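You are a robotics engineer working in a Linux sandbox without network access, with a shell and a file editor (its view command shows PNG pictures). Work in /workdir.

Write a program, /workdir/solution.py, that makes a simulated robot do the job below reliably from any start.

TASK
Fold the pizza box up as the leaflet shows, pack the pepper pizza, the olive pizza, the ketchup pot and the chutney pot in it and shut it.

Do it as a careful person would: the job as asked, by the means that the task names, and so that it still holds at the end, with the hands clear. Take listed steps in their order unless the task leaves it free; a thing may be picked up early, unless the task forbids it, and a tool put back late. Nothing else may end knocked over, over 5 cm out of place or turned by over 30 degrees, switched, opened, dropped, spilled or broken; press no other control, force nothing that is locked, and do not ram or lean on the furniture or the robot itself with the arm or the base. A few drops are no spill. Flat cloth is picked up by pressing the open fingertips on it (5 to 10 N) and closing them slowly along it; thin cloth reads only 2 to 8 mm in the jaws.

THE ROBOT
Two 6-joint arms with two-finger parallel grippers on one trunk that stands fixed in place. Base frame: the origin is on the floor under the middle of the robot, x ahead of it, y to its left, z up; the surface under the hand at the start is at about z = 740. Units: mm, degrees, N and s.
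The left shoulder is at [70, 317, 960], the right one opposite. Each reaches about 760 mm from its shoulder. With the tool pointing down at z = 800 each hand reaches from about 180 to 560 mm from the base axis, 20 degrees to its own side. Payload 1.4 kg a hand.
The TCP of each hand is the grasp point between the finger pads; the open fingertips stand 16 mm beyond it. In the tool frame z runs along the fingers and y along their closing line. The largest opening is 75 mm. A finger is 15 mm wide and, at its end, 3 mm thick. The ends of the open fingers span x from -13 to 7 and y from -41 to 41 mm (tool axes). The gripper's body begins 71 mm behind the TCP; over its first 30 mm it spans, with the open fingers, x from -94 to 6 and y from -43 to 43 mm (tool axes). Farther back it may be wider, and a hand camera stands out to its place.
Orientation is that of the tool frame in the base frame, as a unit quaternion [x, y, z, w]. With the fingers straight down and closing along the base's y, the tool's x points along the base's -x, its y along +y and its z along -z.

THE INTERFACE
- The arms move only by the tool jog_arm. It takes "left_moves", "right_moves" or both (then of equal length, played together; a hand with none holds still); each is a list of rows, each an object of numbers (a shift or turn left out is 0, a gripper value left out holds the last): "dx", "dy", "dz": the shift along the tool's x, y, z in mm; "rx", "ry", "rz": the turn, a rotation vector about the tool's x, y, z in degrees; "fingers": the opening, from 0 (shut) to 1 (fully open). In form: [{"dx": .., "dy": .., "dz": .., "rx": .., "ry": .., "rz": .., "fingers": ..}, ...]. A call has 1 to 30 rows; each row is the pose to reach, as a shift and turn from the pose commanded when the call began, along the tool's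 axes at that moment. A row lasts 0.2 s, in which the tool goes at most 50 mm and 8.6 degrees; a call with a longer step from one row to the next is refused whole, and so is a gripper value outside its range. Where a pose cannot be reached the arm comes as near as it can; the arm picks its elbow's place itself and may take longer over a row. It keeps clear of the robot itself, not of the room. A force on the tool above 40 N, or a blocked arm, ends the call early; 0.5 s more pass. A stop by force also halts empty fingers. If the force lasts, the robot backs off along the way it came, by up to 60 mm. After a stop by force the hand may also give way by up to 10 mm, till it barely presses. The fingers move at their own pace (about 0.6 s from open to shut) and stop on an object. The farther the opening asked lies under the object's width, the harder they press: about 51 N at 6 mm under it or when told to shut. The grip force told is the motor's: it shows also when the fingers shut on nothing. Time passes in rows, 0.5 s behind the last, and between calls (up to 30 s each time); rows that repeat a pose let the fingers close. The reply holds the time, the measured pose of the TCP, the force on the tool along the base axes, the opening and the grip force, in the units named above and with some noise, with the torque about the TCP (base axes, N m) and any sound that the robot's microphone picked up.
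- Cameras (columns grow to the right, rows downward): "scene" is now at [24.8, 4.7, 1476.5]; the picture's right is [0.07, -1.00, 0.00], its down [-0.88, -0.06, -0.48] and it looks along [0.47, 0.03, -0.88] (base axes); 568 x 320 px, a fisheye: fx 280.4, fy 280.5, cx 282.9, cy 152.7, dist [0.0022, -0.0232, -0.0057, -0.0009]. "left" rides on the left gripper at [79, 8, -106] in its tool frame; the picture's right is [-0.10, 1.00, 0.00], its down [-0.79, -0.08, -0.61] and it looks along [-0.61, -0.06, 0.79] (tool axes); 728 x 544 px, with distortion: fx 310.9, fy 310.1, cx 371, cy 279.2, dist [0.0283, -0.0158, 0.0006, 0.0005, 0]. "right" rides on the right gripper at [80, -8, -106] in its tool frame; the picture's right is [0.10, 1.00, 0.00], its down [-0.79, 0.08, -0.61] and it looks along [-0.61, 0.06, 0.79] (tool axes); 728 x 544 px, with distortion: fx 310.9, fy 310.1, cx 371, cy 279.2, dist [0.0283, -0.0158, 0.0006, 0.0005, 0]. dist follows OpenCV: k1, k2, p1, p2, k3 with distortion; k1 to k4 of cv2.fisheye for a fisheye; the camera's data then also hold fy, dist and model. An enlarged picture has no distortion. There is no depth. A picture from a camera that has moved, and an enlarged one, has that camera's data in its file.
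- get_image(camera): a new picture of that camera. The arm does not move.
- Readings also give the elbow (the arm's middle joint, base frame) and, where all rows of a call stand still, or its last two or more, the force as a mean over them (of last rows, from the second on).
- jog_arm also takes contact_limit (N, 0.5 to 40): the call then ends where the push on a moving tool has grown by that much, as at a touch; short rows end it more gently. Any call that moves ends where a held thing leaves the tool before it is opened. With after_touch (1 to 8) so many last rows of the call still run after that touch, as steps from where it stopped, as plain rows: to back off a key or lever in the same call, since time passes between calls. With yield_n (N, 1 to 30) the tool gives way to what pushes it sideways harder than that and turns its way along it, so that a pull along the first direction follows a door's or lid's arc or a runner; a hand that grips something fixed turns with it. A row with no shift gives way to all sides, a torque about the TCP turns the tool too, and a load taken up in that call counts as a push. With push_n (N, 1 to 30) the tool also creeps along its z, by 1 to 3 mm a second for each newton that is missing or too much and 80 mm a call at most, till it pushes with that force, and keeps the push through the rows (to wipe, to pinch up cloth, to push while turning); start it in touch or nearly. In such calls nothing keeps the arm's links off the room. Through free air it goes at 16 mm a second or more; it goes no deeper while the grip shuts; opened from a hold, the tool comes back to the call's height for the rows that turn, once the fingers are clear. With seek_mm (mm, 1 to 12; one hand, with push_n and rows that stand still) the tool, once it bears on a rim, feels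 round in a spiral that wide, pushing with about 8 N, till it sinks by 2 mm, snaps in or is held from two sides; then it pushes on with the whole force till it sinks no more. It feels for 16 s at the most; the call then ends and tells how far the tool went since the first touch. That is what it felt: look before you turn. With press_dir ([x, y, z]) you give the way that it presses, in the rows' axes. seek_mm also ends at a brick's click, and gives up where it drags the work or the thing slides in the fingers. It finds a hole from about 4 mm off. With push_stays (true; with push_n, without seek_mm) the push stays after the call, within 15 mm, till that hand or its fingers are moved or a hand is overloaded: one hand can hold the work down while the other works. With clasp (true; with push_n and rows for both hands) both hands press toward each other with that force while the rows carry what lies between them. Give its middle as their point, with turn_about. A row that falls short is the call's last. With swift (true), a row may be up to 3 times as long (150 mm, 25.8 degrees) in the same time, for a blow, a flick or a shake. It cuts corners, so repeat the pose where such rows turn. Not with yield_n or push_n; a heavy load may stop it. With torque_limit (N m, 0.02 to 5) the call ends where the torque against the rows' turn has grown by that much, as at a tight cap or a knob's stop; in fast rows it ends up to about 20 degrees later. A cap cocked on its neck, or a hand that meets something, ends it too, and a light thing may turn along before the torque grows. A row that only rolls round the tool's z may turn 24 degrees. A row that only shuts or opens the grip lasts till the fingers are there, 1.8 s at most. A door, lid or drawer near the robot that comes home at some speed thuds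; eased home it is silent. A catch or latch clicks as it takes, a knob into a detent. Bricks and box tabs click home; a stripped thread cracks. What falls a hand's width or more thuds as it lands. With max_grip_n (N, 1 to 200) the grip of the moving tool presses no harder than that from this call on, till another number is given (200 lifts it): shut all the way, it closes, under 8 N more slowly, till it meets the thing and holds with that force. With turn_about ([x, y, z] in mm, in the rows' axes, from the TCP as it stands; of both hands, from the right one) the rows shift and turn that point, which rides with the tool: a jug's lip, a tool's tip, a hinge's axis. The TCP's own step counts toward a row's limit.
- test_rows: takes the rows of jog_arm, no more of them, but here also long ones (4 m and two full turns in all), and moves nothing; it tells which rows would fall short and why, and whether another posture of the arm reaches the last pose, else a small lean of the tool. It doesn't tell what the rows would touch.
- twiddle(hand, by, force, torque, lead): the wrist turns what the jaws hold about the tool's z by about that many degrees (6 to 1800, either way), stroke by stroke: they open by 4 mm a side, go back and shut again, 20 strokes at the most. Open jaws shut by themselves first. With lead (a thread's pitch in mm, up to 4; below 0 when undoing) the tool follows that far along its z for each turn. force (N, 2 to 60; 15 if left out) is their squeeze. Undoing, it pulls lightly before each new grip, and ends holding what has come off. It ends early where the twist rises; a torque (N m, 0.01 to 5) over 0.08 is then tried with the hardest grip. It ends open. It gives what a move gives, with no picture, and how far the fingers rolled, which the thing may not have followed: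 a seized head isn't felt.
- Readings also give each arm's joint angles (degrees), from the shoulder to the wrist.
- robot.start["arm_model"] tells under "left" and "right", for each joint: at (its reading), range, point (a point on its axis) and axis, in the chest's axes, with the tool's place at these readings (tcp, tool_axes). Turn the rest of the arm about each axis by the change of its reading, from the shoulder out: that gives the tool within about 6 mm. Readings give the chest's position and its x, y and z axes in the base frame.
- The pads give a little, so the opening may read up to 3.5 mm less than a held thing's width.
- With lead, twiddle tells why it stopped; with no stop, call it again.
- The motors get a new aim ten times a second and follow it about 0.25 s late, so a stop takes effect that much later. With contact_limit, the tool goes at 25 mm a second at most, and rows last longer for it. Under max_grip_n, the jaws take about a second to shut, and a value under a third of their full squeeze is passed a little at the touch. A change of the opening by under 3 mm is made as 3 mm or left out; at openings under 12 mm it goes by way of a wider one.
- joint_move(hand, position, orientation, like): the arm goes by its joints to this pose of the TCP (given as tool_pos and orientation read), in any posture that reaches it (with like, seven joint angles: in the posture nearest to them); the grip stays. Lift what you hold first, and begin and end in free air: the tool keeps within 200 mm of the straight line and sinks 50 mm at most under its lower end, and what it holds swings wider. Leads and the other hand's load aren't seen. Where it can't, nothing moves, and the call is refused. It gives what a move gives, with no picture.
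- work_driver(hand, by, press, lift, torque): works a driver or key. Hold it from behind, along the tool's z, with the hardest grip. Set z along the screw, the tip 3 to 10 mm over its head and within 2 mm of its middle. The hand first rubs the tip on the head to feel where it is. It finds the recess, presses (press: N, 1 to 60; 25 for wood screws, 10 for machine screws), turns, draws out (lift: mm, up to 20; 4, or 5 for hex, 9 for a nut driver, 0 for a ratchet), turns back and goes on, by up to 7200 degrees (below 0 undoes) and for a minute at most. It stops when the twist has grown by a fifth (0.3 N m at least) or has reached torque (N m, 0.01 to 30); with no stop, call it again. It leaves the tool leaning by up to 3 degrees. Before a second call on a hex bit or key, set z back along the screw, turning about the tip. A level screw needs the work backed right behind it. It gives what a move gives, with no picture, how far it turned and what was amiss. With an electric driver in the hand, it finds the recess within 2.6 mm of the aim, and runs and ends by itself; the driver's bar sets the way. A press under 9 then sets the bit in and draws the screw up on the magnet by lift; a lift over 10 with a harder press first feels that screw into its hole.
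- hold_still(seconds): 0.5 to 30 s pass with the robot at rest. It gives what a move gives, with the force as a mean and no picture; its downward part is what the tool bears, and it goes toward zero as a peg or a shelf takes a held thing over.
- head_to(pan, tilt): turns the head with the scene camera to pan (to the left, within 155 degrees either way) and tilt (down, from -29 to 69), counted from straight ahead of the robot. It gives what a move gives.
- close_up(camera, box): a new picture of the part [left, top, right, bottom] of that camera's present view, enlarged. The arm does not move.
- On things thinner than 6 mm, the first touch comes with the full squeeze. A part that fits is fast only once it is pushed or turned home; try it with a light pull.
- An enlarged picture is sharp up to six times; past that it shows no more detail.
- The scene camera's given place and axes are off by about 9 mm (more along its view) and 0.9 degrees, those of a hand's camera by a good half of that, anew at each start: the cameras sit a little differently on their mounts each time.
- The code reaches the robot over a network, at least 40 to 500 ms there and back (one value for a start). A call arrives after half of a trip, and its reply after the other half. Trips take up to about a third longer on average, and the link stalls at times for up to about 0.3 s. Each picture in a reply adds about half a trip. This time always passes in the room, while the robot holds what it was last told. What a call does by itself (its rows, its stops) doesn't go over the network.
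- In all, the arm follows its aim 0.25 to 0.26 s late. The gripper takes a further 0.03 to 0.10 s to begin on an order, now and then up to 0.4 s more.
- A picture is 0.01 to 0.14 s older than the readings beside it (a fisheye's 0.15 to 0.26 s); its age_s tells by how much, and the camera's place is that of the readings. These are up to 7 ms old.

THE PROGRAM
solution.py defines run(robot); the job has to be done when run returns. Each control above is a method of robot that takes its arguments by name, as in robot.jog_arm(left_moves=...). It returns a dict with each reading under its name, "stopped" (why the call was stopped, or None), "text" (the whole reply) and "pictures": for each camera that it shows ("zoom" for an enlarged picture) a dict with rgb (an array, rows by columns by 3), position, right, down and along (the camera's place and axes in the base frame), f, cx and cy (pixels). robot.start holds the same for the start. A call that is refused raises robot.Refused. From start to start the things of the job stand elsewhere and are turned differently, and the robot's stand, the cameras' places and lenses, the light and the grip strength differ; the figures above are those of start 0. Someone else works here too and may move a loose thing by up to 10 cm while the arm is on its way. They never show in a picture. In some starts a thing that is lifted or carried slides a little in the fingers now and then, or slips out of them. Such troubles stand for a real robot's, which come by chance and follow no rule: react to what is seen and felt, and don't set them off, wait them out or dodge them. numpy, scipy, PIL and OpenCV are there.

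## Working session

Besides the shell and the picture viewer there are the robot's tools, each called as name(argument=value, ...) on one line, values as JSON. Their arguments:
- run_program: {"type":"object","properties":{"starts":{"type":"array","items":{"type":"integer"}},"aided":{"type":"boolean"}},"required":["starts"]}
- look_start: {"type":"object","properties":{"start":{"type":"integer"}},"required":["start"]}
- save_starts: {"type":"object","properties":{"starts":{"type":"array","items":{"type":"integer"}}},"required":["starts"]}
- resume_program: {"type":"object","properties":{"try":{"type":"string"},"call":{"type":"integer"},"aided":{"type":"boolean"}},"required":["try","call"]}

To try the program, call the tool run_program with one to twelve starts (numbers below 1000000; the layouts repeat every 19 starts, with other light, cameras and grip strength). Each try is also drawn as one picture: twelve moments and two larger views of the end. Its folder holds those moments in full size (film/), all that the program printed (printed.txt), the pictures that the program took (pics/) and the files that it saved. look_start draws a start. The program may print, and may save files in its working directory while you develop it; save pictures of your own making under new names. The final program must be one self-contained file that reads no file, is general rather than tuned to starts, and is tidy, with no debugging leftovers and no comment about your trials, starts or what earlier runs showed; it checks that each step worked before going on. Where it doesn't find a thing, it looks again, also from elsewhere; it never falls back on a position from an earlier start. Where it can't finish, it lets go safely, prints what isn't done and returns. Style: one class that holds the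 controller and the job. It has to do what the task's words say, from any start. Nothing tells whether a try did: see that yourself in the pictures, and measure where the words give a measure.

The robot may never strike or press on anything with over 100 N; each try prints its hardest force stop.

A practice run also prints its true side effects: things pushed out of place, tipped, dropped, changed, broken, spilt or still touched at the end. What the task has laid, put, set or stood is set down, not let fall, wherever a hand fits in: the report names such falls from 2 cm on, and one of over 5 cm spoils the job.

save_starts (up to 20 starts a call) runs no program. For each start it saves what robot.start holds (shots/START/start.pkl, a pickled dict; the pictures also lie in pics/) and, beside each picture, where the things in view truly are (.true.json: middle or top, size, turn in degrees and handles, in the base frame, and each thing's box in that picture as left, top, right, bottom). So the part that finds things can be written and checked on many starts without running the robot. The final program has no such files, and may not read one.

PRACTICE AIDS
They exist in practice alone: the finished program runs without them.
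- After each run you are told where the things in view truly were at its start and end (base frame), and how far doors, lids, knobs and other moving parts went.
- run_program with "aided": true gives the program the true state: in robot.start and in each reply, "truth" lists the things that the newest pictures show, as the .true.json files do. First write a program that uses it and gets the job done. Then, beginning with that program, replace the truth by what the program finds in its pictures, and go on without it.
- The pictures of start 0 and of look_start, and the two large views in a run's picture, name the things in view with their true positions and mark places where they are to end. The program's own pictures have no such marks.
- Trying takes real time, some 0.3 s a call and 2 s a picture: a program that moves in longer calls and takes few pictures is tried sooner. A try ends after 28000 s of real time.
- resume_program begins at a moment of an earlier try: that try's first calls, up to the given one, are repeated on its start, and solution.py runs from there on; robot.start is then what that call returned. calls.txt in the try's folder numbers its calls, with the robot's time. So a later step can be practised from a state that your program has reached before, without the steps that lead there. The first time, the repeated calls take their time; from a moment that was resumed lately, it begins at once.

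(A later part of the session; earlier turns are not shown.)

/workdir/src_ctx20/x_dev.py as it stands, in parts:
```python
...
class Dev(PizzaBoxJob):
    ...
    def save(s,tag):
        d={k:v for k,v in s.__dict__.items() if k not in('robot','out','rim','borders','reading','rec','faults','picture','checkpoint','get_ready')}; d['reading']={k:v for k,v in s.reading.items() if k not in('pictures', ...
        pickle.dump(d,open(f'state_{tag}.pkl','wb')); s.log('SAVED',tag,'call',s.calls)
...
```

run_program(starts=[112,113,114,115,116,117,118,119,120,121,122,123])

```text
start 112: the program ran to its end; ended at 1914 s after 1037 calls; force stops 1, the hardest at 40 N; side effects: none; picture: runs/109_start112/film.png
truly, at the start (base frame, mm): pizza box middle [436.0, -300.0, 741.0], turned 150.0 degrees; pepper pizza middle [511.0, 206.0, 755.0], turned 0.0 degrees; pizza box inside top [435.0, -301.0, 743.0], turned 150.0 degrees; olive pizza middle [514.0, 120.0, 755.0], turned 4.0 degrees; ketchup pot middle [479.0, 11.0, 760.0], turned 2.0 degrees; chutney pot middle [555.0, 13.0, 760.0], turned 2.0 degrees; pizza box right side middle [327.0, -236.0, 741.0], turned to 0.0 degrees (shut 90.0, open 0.0); pizza box right front ear middle [388.0, -130.0, 741.0], turned to -0.0 degrees (shut 90.0, open 0.0); blue t-shirt middle [513.0, 450.0, 772.0], its own corners (two of the hem, then the upper outer ends) [[434.0, 445.0, 741.0], [506.0, 454.0, 741.0], [562.0, 351.0, 741.0], [458.0, 526.0, 741.0]], the middle of its top edge [597.0, 427.0, 745.0], 20% lying open; pizza box right back ear middle [266.0, -341.0, 741.0], turned to 0.0 degrees (shut 90.0, open 0.0); pizza box front wall middle [497.0, -194.0, 741.0], turned to -0.0 degrees (shut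 90.0, open 0.0); pizza box wall top middle [512.0, -170.0, 741.0], turned to -0.0 degrees (shut 90.0, open 0.0); pizza box inner wall middle [526.0, -146.0, 741.0], turned to 0.0 degrees (shut 90.0, open 0.0); pizza box back wall middle [375.0, -405.0, 741.0], turned to -0.0 degrees (shut 90.0, open 0.0); pizza box right lid wing middle [214.0, -450.0, 741.0], turned to 0.0 degrees (shut 90.0, open 0.0); pizza box left side middle [546.0, -363.0, 741.0], turned to 0.0 degrees (shut 90.0, open 0.0)
truly, at the end (base frame, mm): pizza box middle [349.0, -102.0, 741.0], turned -161.0 degrees; pizza box inside top [350.0, -103.0, 743.0], turned -161.0 degrees; pizza box right back ear middle [311.0, -214.0, 767.0], turned to 89.5 degrees (shut 90.0, open 0.0)
truly, parts that move: pizza box right side turns from 90 (shut) to 0 (open) degrees: 0 at the start, 0 to 158.6 on the way, 89.6 at the end; pizza box right front ear turns from 90 (shut) to 0 (open) degrees: -0 at the start, -71.3 to 143.7 on the way, 89.6 at the end; pizza box right back ear turns from 90 (shut) to 0 (open) degrees: 0 at the start, -71.3 to 144.1 on the way, 89.5 at the end; pizza box front wall turns from 90 (shut) to 0 (open) degrees: -0 at the start, -0 to 90.6 on the way, 89.5 at the end; pizza box wall top turns from 90 (shut) to 0 (open) degrees: -0 at the start, -0 to 98.3 on the way, 82.3 at the end; pizza box inner wall turns from 90 (shut) to 0 (open) degrees: 0 at the start, 0 to 108.9 on the way, 96.8 at the end; pizza box back wall turns from 90 (shut) to 0 (open) degrees: -0 at the start, -1.5 to 90.5 on the way, 87.9 at the end; pizza box right lid wing turns from 90 (shut) to 0 (open) degrees: 0 at the start, 0 to 172 on the way, 97.2 at the end
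fold the right side: the arm was stopped: stopped in row 1 (right hand): the force on the tool passed its limit at 40 N (the readings are from after the stop); the commanded pose is now the measured one
The box is folded, packed and shut.

start 113: the program ran to its end; ended at 2275 s after 1085 calls; force stops 0; side effects: none; picture: runs/109_start113/film.png
truly, at the start (base frame, mm): pizza box middle [361.0, -158.0, 741.0], turned 115.0 degrees; pepper pizza middle [542.0, 107.0, 755.0], turned 107.0 degrees; pizza box inside top [360.0, -159.0, 743.0], turned 115.0 degrees; olive pizza middle [623.0, 135.0, 755.0], turned 111.0 degrees; ketchup pot middle [738.0, 135.0, 760.0], turned 109.0 degrees; chutney pot middle [713.0, 206.0, 760.0], turned 109.0 degrees; pizza box back wall middle [251.0, -210.0, 741.0], turned to -0.0 degrees (shut 90.0, open 0.0); pizza box right side middle [307.0, -43.0, 741.0], turned to 0.0 degrees (shut 90.0, open 0.0); pizza box right back ear middle [198.0, -95.0, 741.0], turned to 0.0 degrees (shut 90.0, open 0.0); pizza box front wall middle [471.0, -107.0, 741.0], turned to -0.0 degrees (shut 90.0, open 0.0); pizza box left side middle [415.0, -273.0, 741.0], turned to 0.0 degrees (shut 90.0, open 0.0); pizza box left back ear middle [305.0, -324.0, 741.0], turned to 0.0 degrees (shut 90.0, open 0.0); pizza box right front ear middle [419.0, 8.0, 741.0], turned to -0.0 degrees (shut 90.0, open 0.0); pizza box lid middle [145.0, -259.0, 741.0], turned to -0.0 degrees (shut 90.0, open 0.0); pizza box wall top middle [497.0, -95.0, 741.0], turned to -0.0 degrees (shut 90.0, open 0.0); pizza box inner wall middle [522.0, -83.0, 741.0], turned to 0.0 degrees (shut 90.0, open 0.0)
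truly, at the end (base frame, mm): pizza box middle [387.0, -76.0, 741.0], turned 161.0 degrees
truly, parts that move: pizza box back wall turns from 90 (shut) to 0 (open) degrees: -0 at the start, -0.8 to 90.5 on the way, 87.6 at the end; pizza box right side turns from 90 (shut) to 0 (open) degrees: 0 at the start, 0 to 158.2 on the way, 89.6 at the end; pizza box right back ear turns from 90 (shut) to 0 (open) degrees: 0 at the start, -69.9 to 144.4 on the way, 89.4 at the end; pizza box front wall turns from 90 (shut) to 0 (open) degrees: -0 at the start, -0 to 91 on the way, 89.5 at the end; pizza box left side turns from 90 (shut) to 0 (open) degrees: 0 at the start, 0 to 156.3 on the way, 89.6 at the end; pizza box left back ear turns from 90 (shut) to 0 (open) degrees: 0 at the start, -64 to 142.9 on the way, 89.4 at the end; pizza box right front ear turns from 90 (shut) to 0 (open) degrees: -0 at the start, -68.2 to 144 on the way, 89.6 at the end; pizza box lid turns from 90 (shut) to 0 (open) degrees: -0 at the start, -0.2 to 93.5 on the way, 93.4 at the end
The box is folded, packed and shut.

start 114: the program ran to its end; ended at 2043 s after 1049 calls; force stops 1, the hardest at 40 N; side effects: none; picture: runs/109_start114/film.png
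truly, at the start (base frame, mm): pizza box middle [340.0, 123.0, 741.0], turned -179.0 degrees; pepper pizza middle [505.0, 614.0, 755.0], turned -40.0 degrees; pizza box inside top [340.0, 122.0, 743.0], turned -179.0 degrees; olive pizza middle [452.0, 547.0, 755.0], turned -36.0 degrees; ketchup pot middle [355.0, 486.0, 760.0], turned -38.0 degrees; chutney pot middle [415.0, 439.0, 760.0], turned -38.0 degrees; pizza box right back ear middle [215.0, 0.0, 741.0], turned to 0.0 degrees (shut 90.0, open 0.0); pizza box back wall middle [342.0, 1.0, 741.0], turned to -0.0 degrees (shut 90.0, open 0.0); pizza box right side middle [213.0, 121.0, 741.0], turned to 0.0 degrees (shut 90.0, open 0.0); pizza box right lid wing middle [227.0, -121.0, 741.0], turned to 0.0 degrees (shut 90.0, open 0.0); pizza box lid middle [344.0, -115.0, 741.0], turned to 0.0 degrees (shut 90.0, open 0.0); pizza box left back ear middle [468.0, 4.0, 741.0], turned to 0.0 degrees (shut 90.0, open 0.0); pizza box left lid wing middle [461.0, -116.0, 741.0], turned to 0.0 degrees (shut 90.0, open 0.0); pizza box left side middle [466.0, 126.0, 741.0], turned to 0.0 degrees (shut 90.0, open 0.0); pizza box right front ear middle [211.0, 243.0, 741.0], turned to -0.0 degrees (shut 90.0, open 0.0); pizza box front wall middle [337.0, 245.0, 741.0], turned to -0.0 degrees (shut 90.0, open 0.0)
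truly, at the end (base frame, mm): pizza box middle [380.0, 20.0, 741.0], turned 178.0 degrees; serving tray middle [432.0, 527.0, 747.0], turned -40.0 degrees
truly, parts that move: pizza box right back ear turns from 90 (shut) to 0 (open) degrees: 0 at the start, -54.8 to 145.1 on the way, 89.5 at the end; pizza box back wall turns from 90 (shut) to 0 (open) degrees: -0 at the start, -1.1 to 90.5 on the way, 87.6 at the end; pizza box right side turns from 90 (shut) to 0 (open) degrees: 0 at the start, 0 to 153.5 on the way, 89.9 at the end; pizza box right lid wing turns from 90 (shut) to 0 (open) degrees: 0 at the start, 0 to 172 on the way, 94.4 at the end; pizza box lid turns from 90 (shut) to 0 (open) degrees: 0 at the start, -0.1 to 94 on the way, 94 at the end; pizza box left back ear turns from 90 (shut) to 0 (open) degrees: 0 at the start, -68.5 to 143.3 on the way, 89.5 at the end; pizza box left lid wing turns from 90 (shut) to 0 (open) degrees: 0 at the start, 0 to 172 on the way, 94.3 at the end; pizza box left side turns from 90 (shut) to 0 (open) degrees: 0 at the start, 0 to 157.7 on the way, 89.9 at the end
fold the left side: the arm was stopped: stopped in row 3 (left hand): the force on the tool passed its limit at 40 N (the readings are from after the stop); the commanded pose is now the measured one
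shut the lid: the flap has not turned in
The box is folded, packed and shut.

start 115: the program ran to its end; ended at 2074 s after 1044 calls; force stops 0; side effects: none; picture: runs/109_start115/film.png
truly, at the start (base frame, mm): pizza box middle [336.0, -200.0, 741.0], turned 153.0 degrees; pepper pizza middle [398.0, 214.0, 755.0], turned 68.0 degrees; pizza box inside top [335.0, -202.0, 743.0], turned 153.0 degrees; olive pizza middle [478.0, 184.0, 755.0], turned 72.0 degrees; ketchup pot middle [566.0, 111.0, 760.0], turned 70.0 degrees; chutney pot middle [593.0, 182.0, 760.0], turned 70.0 degrees; pizza box right front ear middle [280.0, -33.0, 741.0], turned to -0.0 degrees (shut 90.0, open 0.0); pizza box right side middle [223.0, -142.0, 741.0], turned to 0.0 degrees (shut 90.0, open 0.0); pizza box front wall middle [392.0, -92.0, 741.0], turned to -0.0 degrees (shut 90.0, open 0.0); pizza box wall top middle [405.0, -67.0, 741.0], turned to -0.0 degrees (shut 90.0, open 0.0); pizza box inner wall middle [418.0, -42.0, 741.0], turned to 0.0 degrees (shut 90.0, open 0.0); serving tray middle [495.0, 178.0, 747.0], turned 70.0 degrees; pizza box right back ear middle [167.0, -249.0, 741.0], turned to 0.0 degrees (shut 90.0, open 0.0); pizza box back wall middle [280.0, -308.0, 741.0], turned to -0.0 degrees (shut 90.0, open 0.0); pizza box left front ear middle [504.0, -150.0, 741.0], turned to -0.0 degrees (shut 90.0, open 0.0); pizza box left side middle [448.0, -258.0, 741.0], turned to 0.0 degrees (shut 90.0, open 0.0)
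truly, at the end (base frame, mm): pizza box middle [425.0, -65.0, 741.0], turned 170.0 degrees; blue t-shirt middle [413.0, 549.0, 772.0], its own corners (two of the hem, then the upper outer ends) [[334.0, 545.0, 741.0], [406.0, 553.0, 741.0], [462.0, 451.0, 741.0], [358.0, 626.0, 741.0]], the middle of its top edge [497.0, 527.0, 745.0], 20% lying open
truly, parts that move: pizza box right front ear turns from 90 (shut) to 0 (open) degrees: -0 at the start, -26.6 to 144.4 on the way, 89.6 at the end; pizza box right side turns from 90 (shut) to 0 (open) degrees: 0 at the start, 0 to 147.4 on the way, 89.7 at the end; pizza box front wall turns from 90 (shut) to 0 (open) degrees: -0 at the start, -0 to 90.5 on the way, 89.5 at the end; pizza box wall top turns from 90 (shut) to 0 (open) degrees: -0 at the start, -0.2 to 98.3 on the way, 81.7 at the end; pizza box inner wall turns from 90 (shut) to 0 (open) degrees: 0 at the start, -1.4 to 108.6 on the way, 97.4 at the end; pizza box right back ear turns from 90 (shut) to 0 (open) degrees: 0 at the start, -31 to 144.5 on the way, 89.4 at the end; pizza box back wall turns from 90 (shut) to 0 (open) degrees: -0 at the start, -0.9 to 90.5 on the way, 87.5 at the end; pizza box left front ear turns from 90 (shut) to 0 (open) degrees: -0 at the start, -31 to 145 on the way, 89.6 at the end
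The box is folded, packed and shut.

start 116: the program ran to its end; ended at 1999 s after 1005 calls; force stops 0; side effects: none; picture: runs/109_start116/film.png
truly, at the start (base frame, mm): pizza box middle [480.0, -288.0, 741.0], turned 166.0 degrees; pepper pizza middle [434.0, 250.0, 755.0], turned 25.0 degrees; pizza box inside top [480.0, -290.0, 743.0], turned 166.0 degrees; olive pizza middle [473.0, 173.0, 755.0], turned 29.0 degrees; ketchup pot middle [487.0, 60.0, 760.0], turned 27.0 degrees; chutney pot middle [555.0, 94.0, 760.0], turned 27.0 degrees; pizza box right front ear middle [387.0, -138.0, 741.0], turned to -0.0 degrees (shut 90.0, open 0.0); pizza box right side middle [357.0, -257.0, 741.0], turned to 0.0 degrees (shut 90.0, open 0.0); pizza box front wall middle [510.0, -170.0, 741.0], turned to -0.0 degrees (shut 90.0, open 0.0); pizza box wall top middle [517.0, -142.0, 741.0], turned to -0.0 degrees (shut 90.0, open 0.0); pizza box inner wall middle [524.0, -115.0, 741.0], turned to 0.0 degrees (shut 90.0, open 0.0); pizza box right back ear middle [328.0, -374.0, 741.0], turned to 0.0 degrees (shut 90.0, open 0.0); blue t-shirt middle [563.0, 500.0, 772.0], its own corners (two of the hem, then the upper outer ends) [[484.0, 495.0, 741.0], [556.0, 504.0, 741.0], [612.0, 401.0, 741.0], [508.0, 576.0, 741.0]], the middle of its top edge [647.0, 477.0, 745.0], 20% lying open; pizza box back wall middle [450.0, -406.0, 741.0], turned to -0.0 degrees (shut 90.0, open 0.0); pizza box left front ear middle [633.0, -200.0, 741.0], turned to -0.0 degrees (shut 90.0, open 0.0); serving tray middle [481.0, 157.0, 747.0], turned 27.0 degrees
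truly, at the end (base frame, mm): pizza box middle [411.0, -114.0, 741.0], turned 162.0 degrees; chutney pot middle [365.0, -67.0, 759.0], turned 8.0 degrees
truly, parts that move: pizza box right front ear turns from 90 (shut) to 0 (open) degrees: -0 at the start, -66.7 to 144.9 on the way, 89.6 at the end; pizza box right side turns from 90 (shut) to 0 (open) degrees: 0 at the start, 0 to 157.1 on the way, 89.6 at the end; pizza box front wall turns from 90 (shut) to 0 (open) degrees: -0 at the start, -0 to 90.6 on the way, 89.5 at the end; pizza box wall top turns from 90 (shut) to 0 (open) degrees: -0 at the start, -0 to 98.4 on the way, 82.2 at the end; pizza box inner wall turns from 90 (shut) to 0 (open) degrees: 0 at the start, 0 to 109.2 on the way, 96.9 at the end; pizza box right back ear turns from 90 (shut) to 0 (open) degrees: 0 at the start, -66.7 to 144 on the way, 89.4 at the end; pizza box back wall turns from 90 (shut) to 0 (open) degrees: -0 at the start, -1.7 to 90.5 on the way, 87.6 at the end; pizza box left front ear turns from 90 (shut) to 0 (open) degrees: -0 at the start, -74.6 to 144.6 on the way, 89.6 at the end
The box is folded, packed and shut.

start 117: the program ran to its end; ended at 2159 s after 1117 calls; force stops 0; side effects: none; picture: runs/109_start117/film.png
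truly, at the start (base frame, mm): pizza box middle [327.0, -98.0, 741.0], turned 120.0 degrees; pepper pizza middle [608.0, 298.0, 755.0], turned -2.0 degrees; pizza box inside top [326.0, -98.0, 743.0], turned 120.0 degrees; olive pizza middle [608.0, 212.0, 755.0], turned 2.0 degrees; ketchup pot middle [569.0, 105.0, 760.0], turned 0.0 degrees; chutney pot middle [645.0, 104.0, 760.0], turned 0.0 degrees; pizza box right side middle [264.0, 12.0, 741.0], turned to 0.0 degrees (shut 90.0, open 0.0); pizza box front wall middle [433.0, -37.0, 741.0], turned to -0.0 degrees (shut 90.0, open 0.0); pizza box back wall middle [222.0, -159.0, 741.0], turned to -0.0 degrees (shut 90.0, open 0.0); pizza box wall top middle [457.0, -22.0, 741.0], turned to -0.0 degrees (shut 90.0, open 0.0); pizza box left side middle [391.0, -207.0, 741.0], turned to 0.0 degrees (shut 90.0, open 0.0); pizza box right front ear middle [370.0, 73.0, 741.0], turned to -0.0 degrees (shut 90.0, open 0.0); pizza box inner wall middle [481.0, -8.0, 741.0], turned to 0.0 degrees (shut 90.0, open 0.0); pizza box left front ear middle [497.0, -146.0, 741.0], turned to -0.0 degrees (shut 90.0, open 0.0); pizza box left back ear middle [286.0, -268.0, 741.0], turned to 0.0 degrees (shut 90.0, open 0.0); pizza box lid middle [121.0, -217.0, 741.0], turned to 0.0 degrees (shut 90.0, open 0.0)
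truly, at the end (base frame, mm): pizza box middle [401.0, 94.0, 741.0], turned 176.0 degrees; pizza box inside top [401.0, 93.0, 743.0], turned 176.0 degrees
truly, parts that move: pizza box right side turns from 90 (shut) to 0 (open) degrees: 0 at the start, 0 to 153.3 on the way, 89.6 at the end; pizza box front wall turns from 90 (shut) to 0 (open) degrees: -0 at the start, -0 to 90.6 on the way, 89.5 at the end; pizza box back wall turns from 90 (shut) to 0 (open) degrees: -0 at the start, -0.9 to 91.3 on the way, 88.7 at the end; pizza box wall top turns from 90 (shut) to 0 (open) degrees: -0 at the start, -0 to 98.4 on the way, 81.9 at the end; pizza box left side turns from 90 (shut) to 0 (open) degrees: 0 at the start, 0 to 155.8 on the way, 90.3 at the end; pizza box right front ear turns from 90 (shut) to 0 (open) degrees: -0 at the start, -47.7 to 144.2 on the way, 89.6 at the end; pizza box inner wall turns from 90 (shut) to 0 (open) degrees: 0 at the start, -0.3 to 110.1 on the way, 97.2 at the end; pizza box left front ear turns from 90 (shut) to 0 (open) degrees: -0 at the start, -62.4 to 131.5 on the way, 89.6 at the end
find the blank: the arm was stopped: left hand out of reach, approached as far as the arm can: row 1 (row 1: joint 4 at its end (1 is at the shoulder); short by 3.0 mm and 0.0 degrees)
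find the blank: the arm was stopped: left hand out of reach, approached as far as the arm can: row 1 (row 1: joint 4 at its end (1 is at the shoulder); short by 3.0 mm and 0.0 degrees)
The box is folded, packed and shut.

start 118: the program ran to its end; ended at 1868 s after 944 calls; force stops 0; side effects: none; picture: runs/109_start118/film.png
truly, at the start (base frame, mm): pizza box middle [283.0, -137.0, 741.0], turned 130.0 degrees; pepper pizza middle [623.0, 33.0, 755.0], turned -137.0 degrees; pizza box inside top [282.0, -139.0, 743.0], turned 130.0 degrees; olive pizza middle [563.0, 94.0, 755.0], turned -133.0 degrees; ketchup pot middle [514.0, 197.0, 760.0], turned -135.0 degrees; chutney pot middle [460.0, 144.0, 760.0], turned -135.0 degrees; pizza box front wall middle [376.0, -59.0, 741.0], turned to -0.0 degrees (shut 90.0, open 0.0); pizza box left side middle [365.0, -234.0, 741.0], turned to 0.0 degrees (shut 90.0, open 0.0); pizza box wall top middle [398.0, -41.0, 741.0], turned to -0.0 degrees (shut 90.0, open 0.0); pizza box right side middle [201.0, -41.0, 741.0], turned to 0.0 degrees (shut 90.0, open 0.0); pizza box back wall middle [190.0, -216.0, 741.0], turned to -0.0 degrees (shut 90.0, open 0.0); pizza box left front ear middle [458.0, -155.0, 741.0], turned to -0.0 degrees (shut 90.0, open 0.0); pizza box inner wall middle [419.0, -23.0, 741.0], turned to 0.0 degrees (shut 90.0, open 0.0); pizza box right front ear middle [295.0, 38.0, 741.0], turned to -0.0 degrees (shut 90.0, open 0.0); pizza box left back ear middle [272.0, -312.0, 741.0], turned to 0.0 degrees (shut 90.0, open 0.0); pizza box lid middle [101.0, -291.0, 741.0], turned to 0.0 degrees (shut 90.0, open 0.0)
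truly, at the end (base frame, mm): pizza box middle [368.0, -98.0, 741.0], turned 164.0 degrees
truly, parts that move: pizza box front wall turns from 90 (shut) to 0 (open) degrees: -0 at the start, -0 to 90.9 on the way, 89.5 at the end; pizza box left side turns from 90 (shut) to 0 (open) degrees: 0 at the start, 0 to 159.3 on the way, 89.5 at the end; pizza box wall top turns from 90 (shut) to 0 (open) degrees: -0 at the start, -0 to 98.5 on the way, 81.9 at the end; pizza box right side turns from 90 (shut) to 0 (open) degrees: 0 at the start, 0 to 148.7 on the way, 89.5 at the end; pizza box back wall turns from 90 (shut) to 0 (open) degrees: -0 at the start, -0.5 to 90.5 on the way, 88.5 at the end; pizza box left front ear turns from 90 (shut) to 0 (open) degrees: -0 at the start, -73.6 to 130 on the way, 89.6 at the end; pizza box inner wall turns from 90 (shut) to 0 (open) degrees: 0 at the start, 0 to 110 on the way, 97.2 at the end; pizza box right front ear turns from 90 (shut) to 0 (open) degrees: -0 at the start, -29.4 to 143.9 on the way, 89.6 at the end
The box is folded, packed and shut.

start 119: the program ran to its end; ended at 2250 s after 1006 calls; force stops 0; side effects: none; picture: runs/109_start119/film.png
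truly, at the start (base frame, mm): pizza box middle [396.0, -22.0, 741.0], turned 149.0 degrees; pepper pizza middle [697.0, 324.0, 755.0], turned -9.0 degrees; pizza box inside top [395.0, -24.0, 743.0], turned 149.0 degrees; olive pizza middle [687.0, 239.0, 755.0], turned -5.0 degrees; ketchup pot middle [636.0, 136.0, 760.0], turned -7.0 degrees; chutney pot middle [712.0, 127.0, 760.0], turned -7.0 degrees; pizza box right front ear middle [349.0, 148.0, 741.0], turned to -0.0 degrees (shut 90.0, open 0.0); pizza box right back ear middle [225.0, -62.0, 741.0], turned to 0.0 degrees (shut 90.0, open 0.0); pizza box back wall middle [334.0, -127.0, 741.0], turned to -0.0 degrees (shut 90.0, open 0.0); pizza box right side middle [287.0, 42.0, 741.0], turned to 0.0 degrees (shut 90.0, open 0.0); pizza box right lid wing middle [172.0, -171.0, 741.0], turned to 0.0 degrees (shut 90.0, open 0.0); pizza box lid middle [274.0, -227.0, 741.0], turned to 0.0 degrees (shut 90.0, open 0.0); pizza box inner wall middle [486.0, 131.0, 741.0], turned to 0.0 degrees (shut 90.0, open 0.0); pizza box wall top middle [472.0, 107.0, 741.0], turned to -0.0 degrees (shut 90.0, open 0.0); pizza box front wall middle [458.0, 83.0, 741.0], turned to -0.0 degrees (shut 90.0, open 0.0); pizza box left back ear middle [443.0, -191.0, 741.0], turned to 0.0 degrees (shut 90.0, open 0.0)
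truly, at the end (base frame, mm): pizza box middle [416.0, 97.0, 741.0], turned 173.0 degrees
truly, parts that move: pizza box right front ear turns from 90 (shut) to 0 (open) degrees: -0 at the start, -26.1 to 144.7 on the way, 89.6 at the end; pizza box right back ear turns from 90 (shut) to 0 (open) degrees: 0 at the start, -32.3 to 144.6 on the way, 89.5 at the end; pizza box back wall turns from 90 (shut) to 0 (open) degrees: -0 at the start, -0.6 to 90.5 on the way, 89.2 at the end; pizza box right side turns from 90 (shut) to 0 (open) degrees: 0 at the start, 0 to 147.7 on the way, 89.4 at the end; pizza box right lid wing turns from 90 (shut) to 0 (open) degrees: 0 at the start, 0 to 172 on the way, 97.6 at the end; pizza box lid turns from 90 (shut) to 0 (open) degrees: 0 at the start, -0.1 to 90.1 on the way, 90.1 at the end; pizza box inner wall turns from 90 (shut) to 0 (open) degrees: 0 at the start, 0 to 109 on the way, 98.4 at the end; pizza box wall top turns from 90 (shut) to 0 (open) degrees: -0 at the start, -0 to 98.3 on the way, 80.7 at the end
lock the front wall: the arm was stopped: left hand out of reach, approached as far as the arm can: row 1 (row 1: joint 4 at its end (1 is at the shoulder); short by 40.0 mm and 6.0 degrees)
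The box is folded, packed and shut.

start 120: the program ran to its end; ended at 1379 s after 708 calls; force stops 1, the hardest at 42 N; side effects: none; picture: runs/109_start120/film.png
truly, at the start (base frame, mm): pizza box middle [341.0, -292.0, 741.0], turned 178.0 degrees; pepper pizza middle [463.0, 51.0, 755.0], turned 167.0 degrees; pizza box inside top [341.0, -294.0, 743.0], turned 178.0 degrees; olive pizza middle [480.0, 136.0, 755.0], turned 171.0 degrees; ketchup pot middle [538.0, 235.0, 760.0], turned 169.0 degrees; chutney pot middle [463.0, 249.0, 760.0], turned 169.0 degrees; blue t-shirt middle [463.0, 499.0, 772.0], its own corners (two of the hem, then the upper outer ends) [[384.0, 495.0, 741.0], [456.0, 503.0, 741.0], [512.0, 401.0, 741.0], [408.0, 576.0, 741.0]], the middle of its top edge [547.0, 477.0, 745.0], 20% lying open; pizza box wall top middle [345.0, -142.0, 741.0], turned to -0.0 degrees (shut 90.0, open 0.0); pizza box inner wall middle [346.0, -114.0, 741.0], turned to 0.0 degrees (shut 90.0, open 0.0); pizza box front wall middle [344.0, -171.0, 741.0], turned to -0.0 degrees (shut 90.0, open 0.0); pizza box right front ear middle [218.0, -166.0, 741.0], turned to -0.0 degrees (shut 90.0, open 0.0); pizza box left front ear middle [471.0, -173.0, 741.0], turned to -0.0 degrees (shut 90.0, open 0.0); pizza box right side middle [214.0, -289.0, 741.0], turned to 0.0 degrees (shut 90.0, open 0.0); pizza box left side middle [467.0, -296.0, 741.0], turned to 0.0 degrees (shut 90.0, open 0.0); pizza box back wall middle [337.0, -414.0, 741.0], turned to -0.0 degrees (shut 90.0, open 0.0); pizza box right back ear middle [211.0, -410.0, 741.0], turned to 0.0 degrees (shut 90.0, open 0.0)
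truly, at the end (base frame, mm): pizza box middle [326.0, -128.0, 742.0], turned -174.0 degrees; pepper pizza middle [463.0, 51.0, 755.0], turned 167.0 degrees; pizza box inside top [326.0, -130.0, 743.0], turned -174.0 degrees; olive pizza middle [480.0, 136.0, 755.0], turned 171.0 degrees; ketchup pot middle [538.0, 235.0, 760.0], turned 169.0 degrees; chutney pot middle [463.0, 249.0, 760.0], turned 169.0 degrees; pizza box right lid wing middle [236.0, -381.0, 742.0], turned to 0.0 degrees (shut 90.0, open 0.0); pizza box lid flap middle [363.0, -477.0, 742.0], turned to 0.0 degrees (shut 90.0, open 0.0); pizza box right back ear middle [225.0, -258.0, 767.0], turned to -27.8 degrees (shut 90.0, open 0.0); pizza box lid middle [351.0, -365.0, 741.0], turned to 0.0 degrees (shut 90.0, open 0.0); blue t-shirt middle [463.0, 499.0, 772.0], its own corners (two of the hem, then the upper outer ends) [[384.0, 495.0, 741.0], [456.0, 503.0, 741.0], [512.0, 401.0, 741.0], [408.0, 576.0, 741.0]], the middle of its top edge [547.0, 477.0, 745.0], 20% lying open; pizza box back wall middle [339.0, -249.0, 742.0], turned to -0.0 degrees (shut 90.0, open 0.0)
truly, parts that move: pizza box wall top turns from 90 (shut) to 0 (open) degrees: -0 at the start, -0 to 60.6 on the way, 33.9 at the end; pizza box inner wall turns from 90 (shut) to 0 (open) degrees: 0 at the start, 0 to 122.5 on the way, 73.5 at the end; pizza box front wall turns from 90 (shut) to 0 (open) degrees: -0 at the start, -0 to 91.3 on the way, 49.6 at the end; pizza box right front ear turns from 90 (shut) to 0 (open) degrees: -0 at the start, -46.8 to 145.6 on the way, 87.9 at the end; pizza box left front ear turns from 90 (shut) to 0 (open) degrees: -0 at the start, -72.1 to 129.6 on the way, 88.5 at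 the end; pizza box right side turns from 90 (shut) to 0 (open) degrees: 0 at the start, 0 to 152.7 on the way, 90.8 at the end; pizza box left side turns from 90 (shut) to 0 (open) degrees: 0 at the start, 0 to 158.8 on the way, 91.8 at the end; pizza box back wall turns from 90 (shut) to 0 (open) degrees: -0 at the start, -0.9 to 0.7 on the way, -0 at the end
lock the front wall: the arm was stopped: stopped in row 4 (left hand): the force on the tool passed its limit at 42 N (the readings are from after the stop); the commanded pose is now the measured one
Not done: lock the front wall; turn in the left back ear; turn in the right back ear; fold the flap; fold the left wing; fold the right wing; pack the pepper pizza; pack the olive pizza; pack the ketchup pot; pack the chutney pot; raise the back wall; shut the lid; press the lid home

start 121: the program ran to its end; ended at 2101 s after 1133 calls; force stops 0; side effects: none; picture: runs/109_start121/film.png
truly, at the start (base frame, mm): pizza box middle [432.0, -180.0, 741.0], turned 141.0 degrees; pepper pizza middle [371.0, 109.0, 755.0], turned 155.0 degrees; pizza box inside top [431.0, -182.0, 743.0], turned 141.0 degrees; olive pizza middle [405.0, 188.0, 755.0], turned 159.0 degrees; ketchup pot middle [482.0, 272.0, 760.0], turned 157.0 degrees; chutney pot middle [412.0, 302.0, 760.0], turned 157.0 degrees; pizza box right side middle [333.0, -101.0, 741.0], turned to 0.0 degrees (shut 90.0, open 0.0); serving tray middle [412.0, 205.0, 747.0], turned 157.0 degrees; pizza box right back ear middle [258.0, -196.0, 741.0], turned to 0.0 degrees (shut 90.0, open 0.0); pizza box right front ear middle [410.0, -6.0, 741.0], turned to 0.0 degrees (shut 90.0, open 0.0); pizza box back wall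 middle [356.0, -275.0, 741.0], turned to -0.0 degrees (shut 90.0, open 0.0); pizza box front wall middle [508.0, -85.0, 741.0], turned to -0.0 degrees (shut 90.0, open 0.0); pizza box right lid wing middle [190.0, -296.0, 741.0], turned to 0.0 degrees (shut 90.0, open 0.0); pizza box wall top middle [526.0, -63.0, 741.0], turned to -0.0 degrees (shut 90.0, open 0.0); pizza box inner wall middle [544.0, -42.0, 741.0], turned to -0.0 degrees (shut 90.0, open 0.0); pizza box lid middle [283.0, -366.0, 741.0], turned to -0.0 degrees (shut 90.0, open 0.0)
truly, at the end (base frame, mm): pizza box middle [401.0, -100.0, 741.0], turned 164.0 degrees
truly, parts that move: pizza box right side turns from 90 (shut) to 0 (open) degrees: 0 at the start, 0 to 159.2 on the way, 89.6 at the end; pizza box right back ear turns from 90 (shut) to 0 (open) degrees: 0 at the start, -73.3 to 144.5 on the way, 89.4 at the end; pizza box right front ear turns from 90 (shut) to 0 (open) degrees: 0 at the start, -68.8 to 144.1 on the way, 89.6 at the end; pizza box back wall turns from 90 (shut) to 0 (open) degrees: -0 at the start, -1.1 to 90.5 on the way, 87.6 at the end; pizza box front wall turns from 90 (shut) to 0 (open) degrees: -0 at the start, -0 to 90.6 on the way, 89.5 at the end; pizza box right lid wing turns from 90 (shut) to 0 (open) degrees: 0 at the start, 0 to 172 on the way, 97.5 at the end; pizza box wall top turns from 90 (shut) to 0 (open) degrees: -0 at the start, -0.5 to 98.4 on the way, 81.1 at the end; pizza box inner wall turns from 90 (shut) to 0 (open) degrees: -0 at the start, -0.4 to 109.8 on the way, 97.9 at the end
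The box is folded, packed and shut.

start 122: the program ran to its end; ended at 2173 s after 1177 calls; force stops 1, the hardest at 40 N; side effects: none; picture: runs/109_start122/film.png
truly, at the start (base frame, mm): pizza box middle [340.0, -9.0, 741.0], turned 137.0 degrees; pepper pizza middle [720.0, -13.0, 755.0], turned 178.0 degrees; pizza box inside top [338.0, -10.0, 743.0], turned 137.0 degrees; olive pizza middle [719.0, 73.0, 755.0], turned -178.0 degrees; ketchup pot middle [757.0, 181.0, 760.0], turned -180.0 degrees; chutney pot middle [681.0, 181.0, 760.0], turned -180.0 degrees; pizza box right front ear middle [331.0, 167.0, 741.0], turned to -0.0 degrees (shut 90.0, open 0.0); pizza box inner wall middle [461.0, 121.0, 741.0], turned to 0.0 degrees (shut 90.0, open 0.0); pizza box wall top middle [442.0, 100.0, 741.0], turned to -0.0 degrees (shut 90.0, open 0.0); pizza box front wall middle [423.0, 80.0, 741.0], turned to -0.0 degrees (shut 90.0, open 0.0); pizza box back wall middle [256.0, -98.0, 741.0], turned to -0.0 degrees (shut 90.0, open 0.0); pizza box right side middle [247.0, 77.0, 741.0], turned to 0.0 degrees (shut 90.0, open 0.0); pizza box lid middle [177.0, -183.0, 741.0], turned to 0.0 degrees (shut 90.0, open 0.0); pizza box right back ear middle [164.0, -11.0, 741.0], turned to 0.0 degrees (shut 90.0, open 0.0); pizza box left back ear middle [349.0, -184.0, 741.0], turned to 0.0 degrees (shut 90.0, open 0.0); pizza box left lid wing middle [259.0, -265.0, 741.0], turned to 0.0 degrees (shut 90.0, open 0.0)
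truly, at the end (base frame, mm): pizza box middle [480.0, 168.0, 741.0], turned 167.0 degrees; chutney pot middle [434.0, 210.0, 759.0], turned -168.0 degrees
truly, parts that move: pizza box right front ear turns from 90 (shut) to 0 (open) degrees: -0 at the start, -64.1 to 144.4 on the way, 89.6 at the end; pizza box inner wall turns from 90 (shut) to 0 (open) degrees: 0 at the start, -1.5 to 110.4 on the way, 98.2 at the end; pizza box wall top turns from 90 (shut) to 0 (open) degrees: -0 at the start, -0 to 98.3 on the way, 80.9 at the end; pizza box front wall turns from 90 (shut) to 0 (open) degrees: -0 at the start, -0 to 90.5 on the way, 89.5 at the end; pizza box back wall turns from 90 (shut) to 0 (open) degrees: -0 at the start, -0.5 to 91.1 on the way, 88.4 at the end; pizza box right side turns from 90 (shut) to 0 (open) degrees: 0 at the start, 0 to 156.3 on the way, 89.6 at the end; pizza box lid turns from 90 (shut) to 0 (open) degrees: 0 at the start, -0.1 to 93.6 on the way, 93.6 at the end; pizza box right back ear turns from 90 (shut) to 0 (open) degrees: 0 at the start, -64.1 to 142.3 on the way, 90.7 at the end
fold the right side: the arm was stopped: stopped in row 5 (right hand): the force on the tool passed its limit at 40 N (the readings are from after the stop); the commanded pose is now the measured one
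fold the right side: the box is not as it was
lock the front wall: the arm was stopped: left hand out of reach, approached as far as the arm can: row 1 (row 1: joint 4 at its end (1 is at the shoulder); short by 37.0 mm and 5.0 degrees)
turn in the right back ear: the arm was stopped: left hand out of reach, approached as far as the arm can: row 1 (row 1: joint 6 at its end (1 is at the shoulder); short by 5.0 mm and 2.0 degrees)
shut the lid: the flap has not turned in
The box is folded, packed and shut.

start 123: the program ran to its end; ended at 1973 s after 1039 calls; force stops 0; side effects: none; picture: runs/109_start123/film.png
truly, at the start (base frame, mm): pizza box middle [303.0, -124.0, 741.0], turned 148.0 degrees; pepper pizza middle [748.0, 64.0, 755.0], turned -127.0 degrees; pizza box inside top [302.0, -125.0, 743.0], turned 148.0 degrees; olive pizza middle [677.0, 113.0, 755.0], turned -123.0 degrees; ketchup pot middle [610.0, 206.0, 760.0], turned -125.0 degrees; chutney pot middle [567.0, 144.0, 760.0], turned -125.0 degrees; pizza box right front ear middle [261.0, 47.0, 741.0], turned to -0.0 degrees (shut 90.0, open 0.0); pizza box right side middle [196.0, -56.0, 741.0], turned to 0.0 degrees (shut 90.0, open 0.0); pizza box inner wall middle [398.0, 27.0, 741.0], turned to 0.0 degrees (shut 90.0, open 0.0); pizza box back wall middle [238.0, -227.0, 741.0], turned to -0.0 degrees (shut 90.0, open 0.0); pizza box wall top middle [383.0, 3.0, 741.0], turned to -0.0 degrees (shut 90.0, open 0.0); pizza box front wall middle [368.0, -21.0, 741.0], turned to -0.0 degrees (shut 90.0, open 0.0); pizza box left side middle [410.0, -191.0, 741.0], turned to 0.0 degrees (shut 90.0, open 0.0); pizza box left back ear middle [346.0, -294.0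, 741.0], turned to 0.0 degrees (shut 90.0, open 0.0); pizza box left front ear middle [475.0, -87.0, 741.0], turned to -0.0 degrees (shut 90.0, open 0.0); pizza box lid middle [176.0, -325.0, 741.0], turned to 0.0 degrees (shut 90.0, open 0.0)
truly, at the end (base frame, mm): pizza box middle [370.0, 95.0, 741.0], turned 176.0 degrees; box leaflet middle [468.0, -375.0, 873.0], turned -130.0 degrees
truly, parts that move: pizza box right front ear turns from 90 (shut) to 0 (open) degrees: -0 at the start, -48 to 143.1 on the way, 89.6 at the end; pizza box right side turns from 90 (shut) to 0 (open) degrees: 0 at the start, 0 to 153 on the way, 89.6 at the end; pizza box inner wall turns from 90 (shut) to 0 (open) degrees: 0 at the start, -0.2 to 109.2 on the way, 98.5 at the end; pizza box back wall turns from 90 (shut) to 0 (open) degrees: -0 at the start, -0.5 to 90.8 on the way, 87.7 at the end; pizza box wall top turns from 90 (shut) to 0 (open) degrees: -0 at the start, -0 to 98.3 on the way, 80.6 at the end; pizza box front wall turns from 90 (shut) to 0 (open) degrees: -0 at the start, -0 to 90.5 on the way, 89.5 at the end; pizza box left side turns from 90 (shut) to 0 (open) degrees: 0 at the start, 0 to 159.4 on the way, 89.2 at the end; pizza box left back ear turns from 90 (shut) to 0 (open) degrees: 0 at the start, -74 to 144.8 on the way, 89.8 at the end
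The box is folded, packed and shut.
```

```bash
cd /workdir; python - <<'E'
from PIL import Image, ImageDraw
import glob,re
o=Image.new('RGB',(1520,1140))
for k,i in enumerate(range(112,124)):
    pics=sorted(glob.glob(f'runs/109_start{i}/pics/*_zoom.png'),key=lambda p:int(re.findall(r'(\d+)_zoom',p)[0]))
    ims=[Image.open(p).convert('RGB') for p in pics[-3:]]
    c=ims[-1].resize((380,380)); ImageDraw.Draw(c).text((4,4),str(i),fill=(255,0,0)); o.paste(c,(380*(k%4),380*(k//4)))
o.save('tmp/t.png')
E
```

```text
(no output)
```

View /workdir/tmp/t.png

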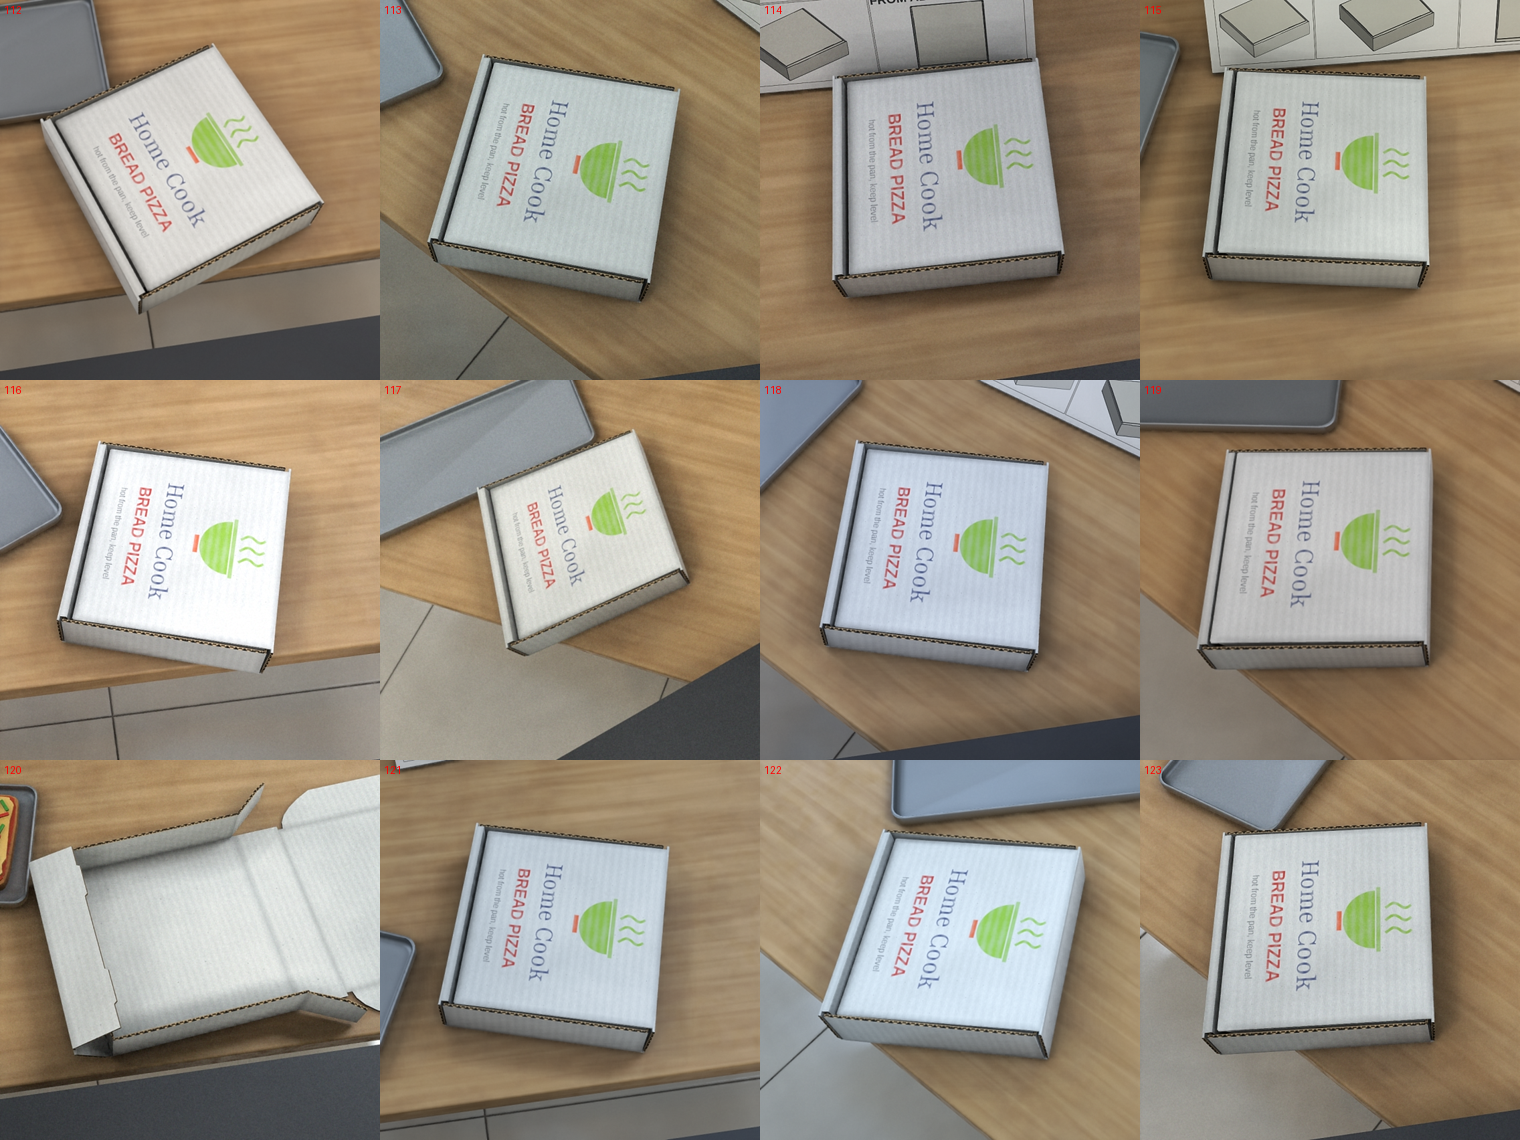

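```bash
cd /workdir && cat > tmp/pm.py <<'E'
import glob,re
def picmap(r):
    calls=[l.split() for l in open(f'/workdir/runs/{r}/calls.txt')]
    pc=[(int(c[0]),float(c[1]),c[3]) for c in calls if c[3] in('get_image','close_up')]
    pics=sorted((int(re.findall(r'(\d+)_',p.split('/')[-1])[0]),p) for p in glob.glob(f'/workdir/runs/{r}/pics/*.png'))[-len(pc):]
    return calls,[(c[0],c[1],p[1]) for c,p in zip(pc,pics)]
E
cd tmp && python - <<'E'
from pm import picmap
from PIL import Image, ImageDraw
o=Image.new('RGB',(1520,1140))
for k,i in enumerate(range(112,124)):
    calls,pics=picmap(f'109_start{i}')
    hs=[int(c[0]) for c in calls if c[3]=='hold_still']
    z=[p for p in pics if p[0]>hs[-1] and 'zoom' in p[2]]
    c=Image.open(z[0][2] if i!=120 else pics[-1][2]).convert('RGB').resize((380,380)); ImageDraw.Draw(c).text((4,4),str(i),fill=(255,0,0)); o.paste(c,(380*(k%4),380*(k//4)))
o.save('t.png')
calls,pics=picmap('109_start120'); print([(p[0],p[2].split('/')[-1][:-4]) for p in pics if p[0]>280])
E
```

```text
[(289, '331_zoom'), (290, '332_zoom'), (291, '333_zoom'), (294, '336_right'), (301, '343_left'), (323, '366_left'), (350, '394_zoom'), (351, '395_zoom'), (352, '396_zoom'), (355, '400_right'), (367, '412_zoom'), (368, '413_zoom'), (369, '414_zoom'), (372, '417_right'), (383, '429_left'), (423, '470_zoom'), (424, '471_zoom'), (425, '473_zoom'), (428, '476_right'), (440, '488_left'), (481, '531_zoom'), (482, '532_zoom'), (483, '533_zoom'), (486, '536_right'), (498, '548_left'), (536, '587_zoom'), (537, '588_zoom'), (538, '589_zoom'), (541, '593_right'), (553, '605_left'), (596, '649_zoom'), (597, '650_zoom'), (598, '651_zoom'), (601, '654_right'), (610, '663_left'), (650, '705_zoom'), (651, '706_zoom'), (652, '707_zoom'), (655, '710_right'), (667, '722_left'),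 (706, '762_zoom'), (707, '763_zoom'), (708, '764_zoom')]
```

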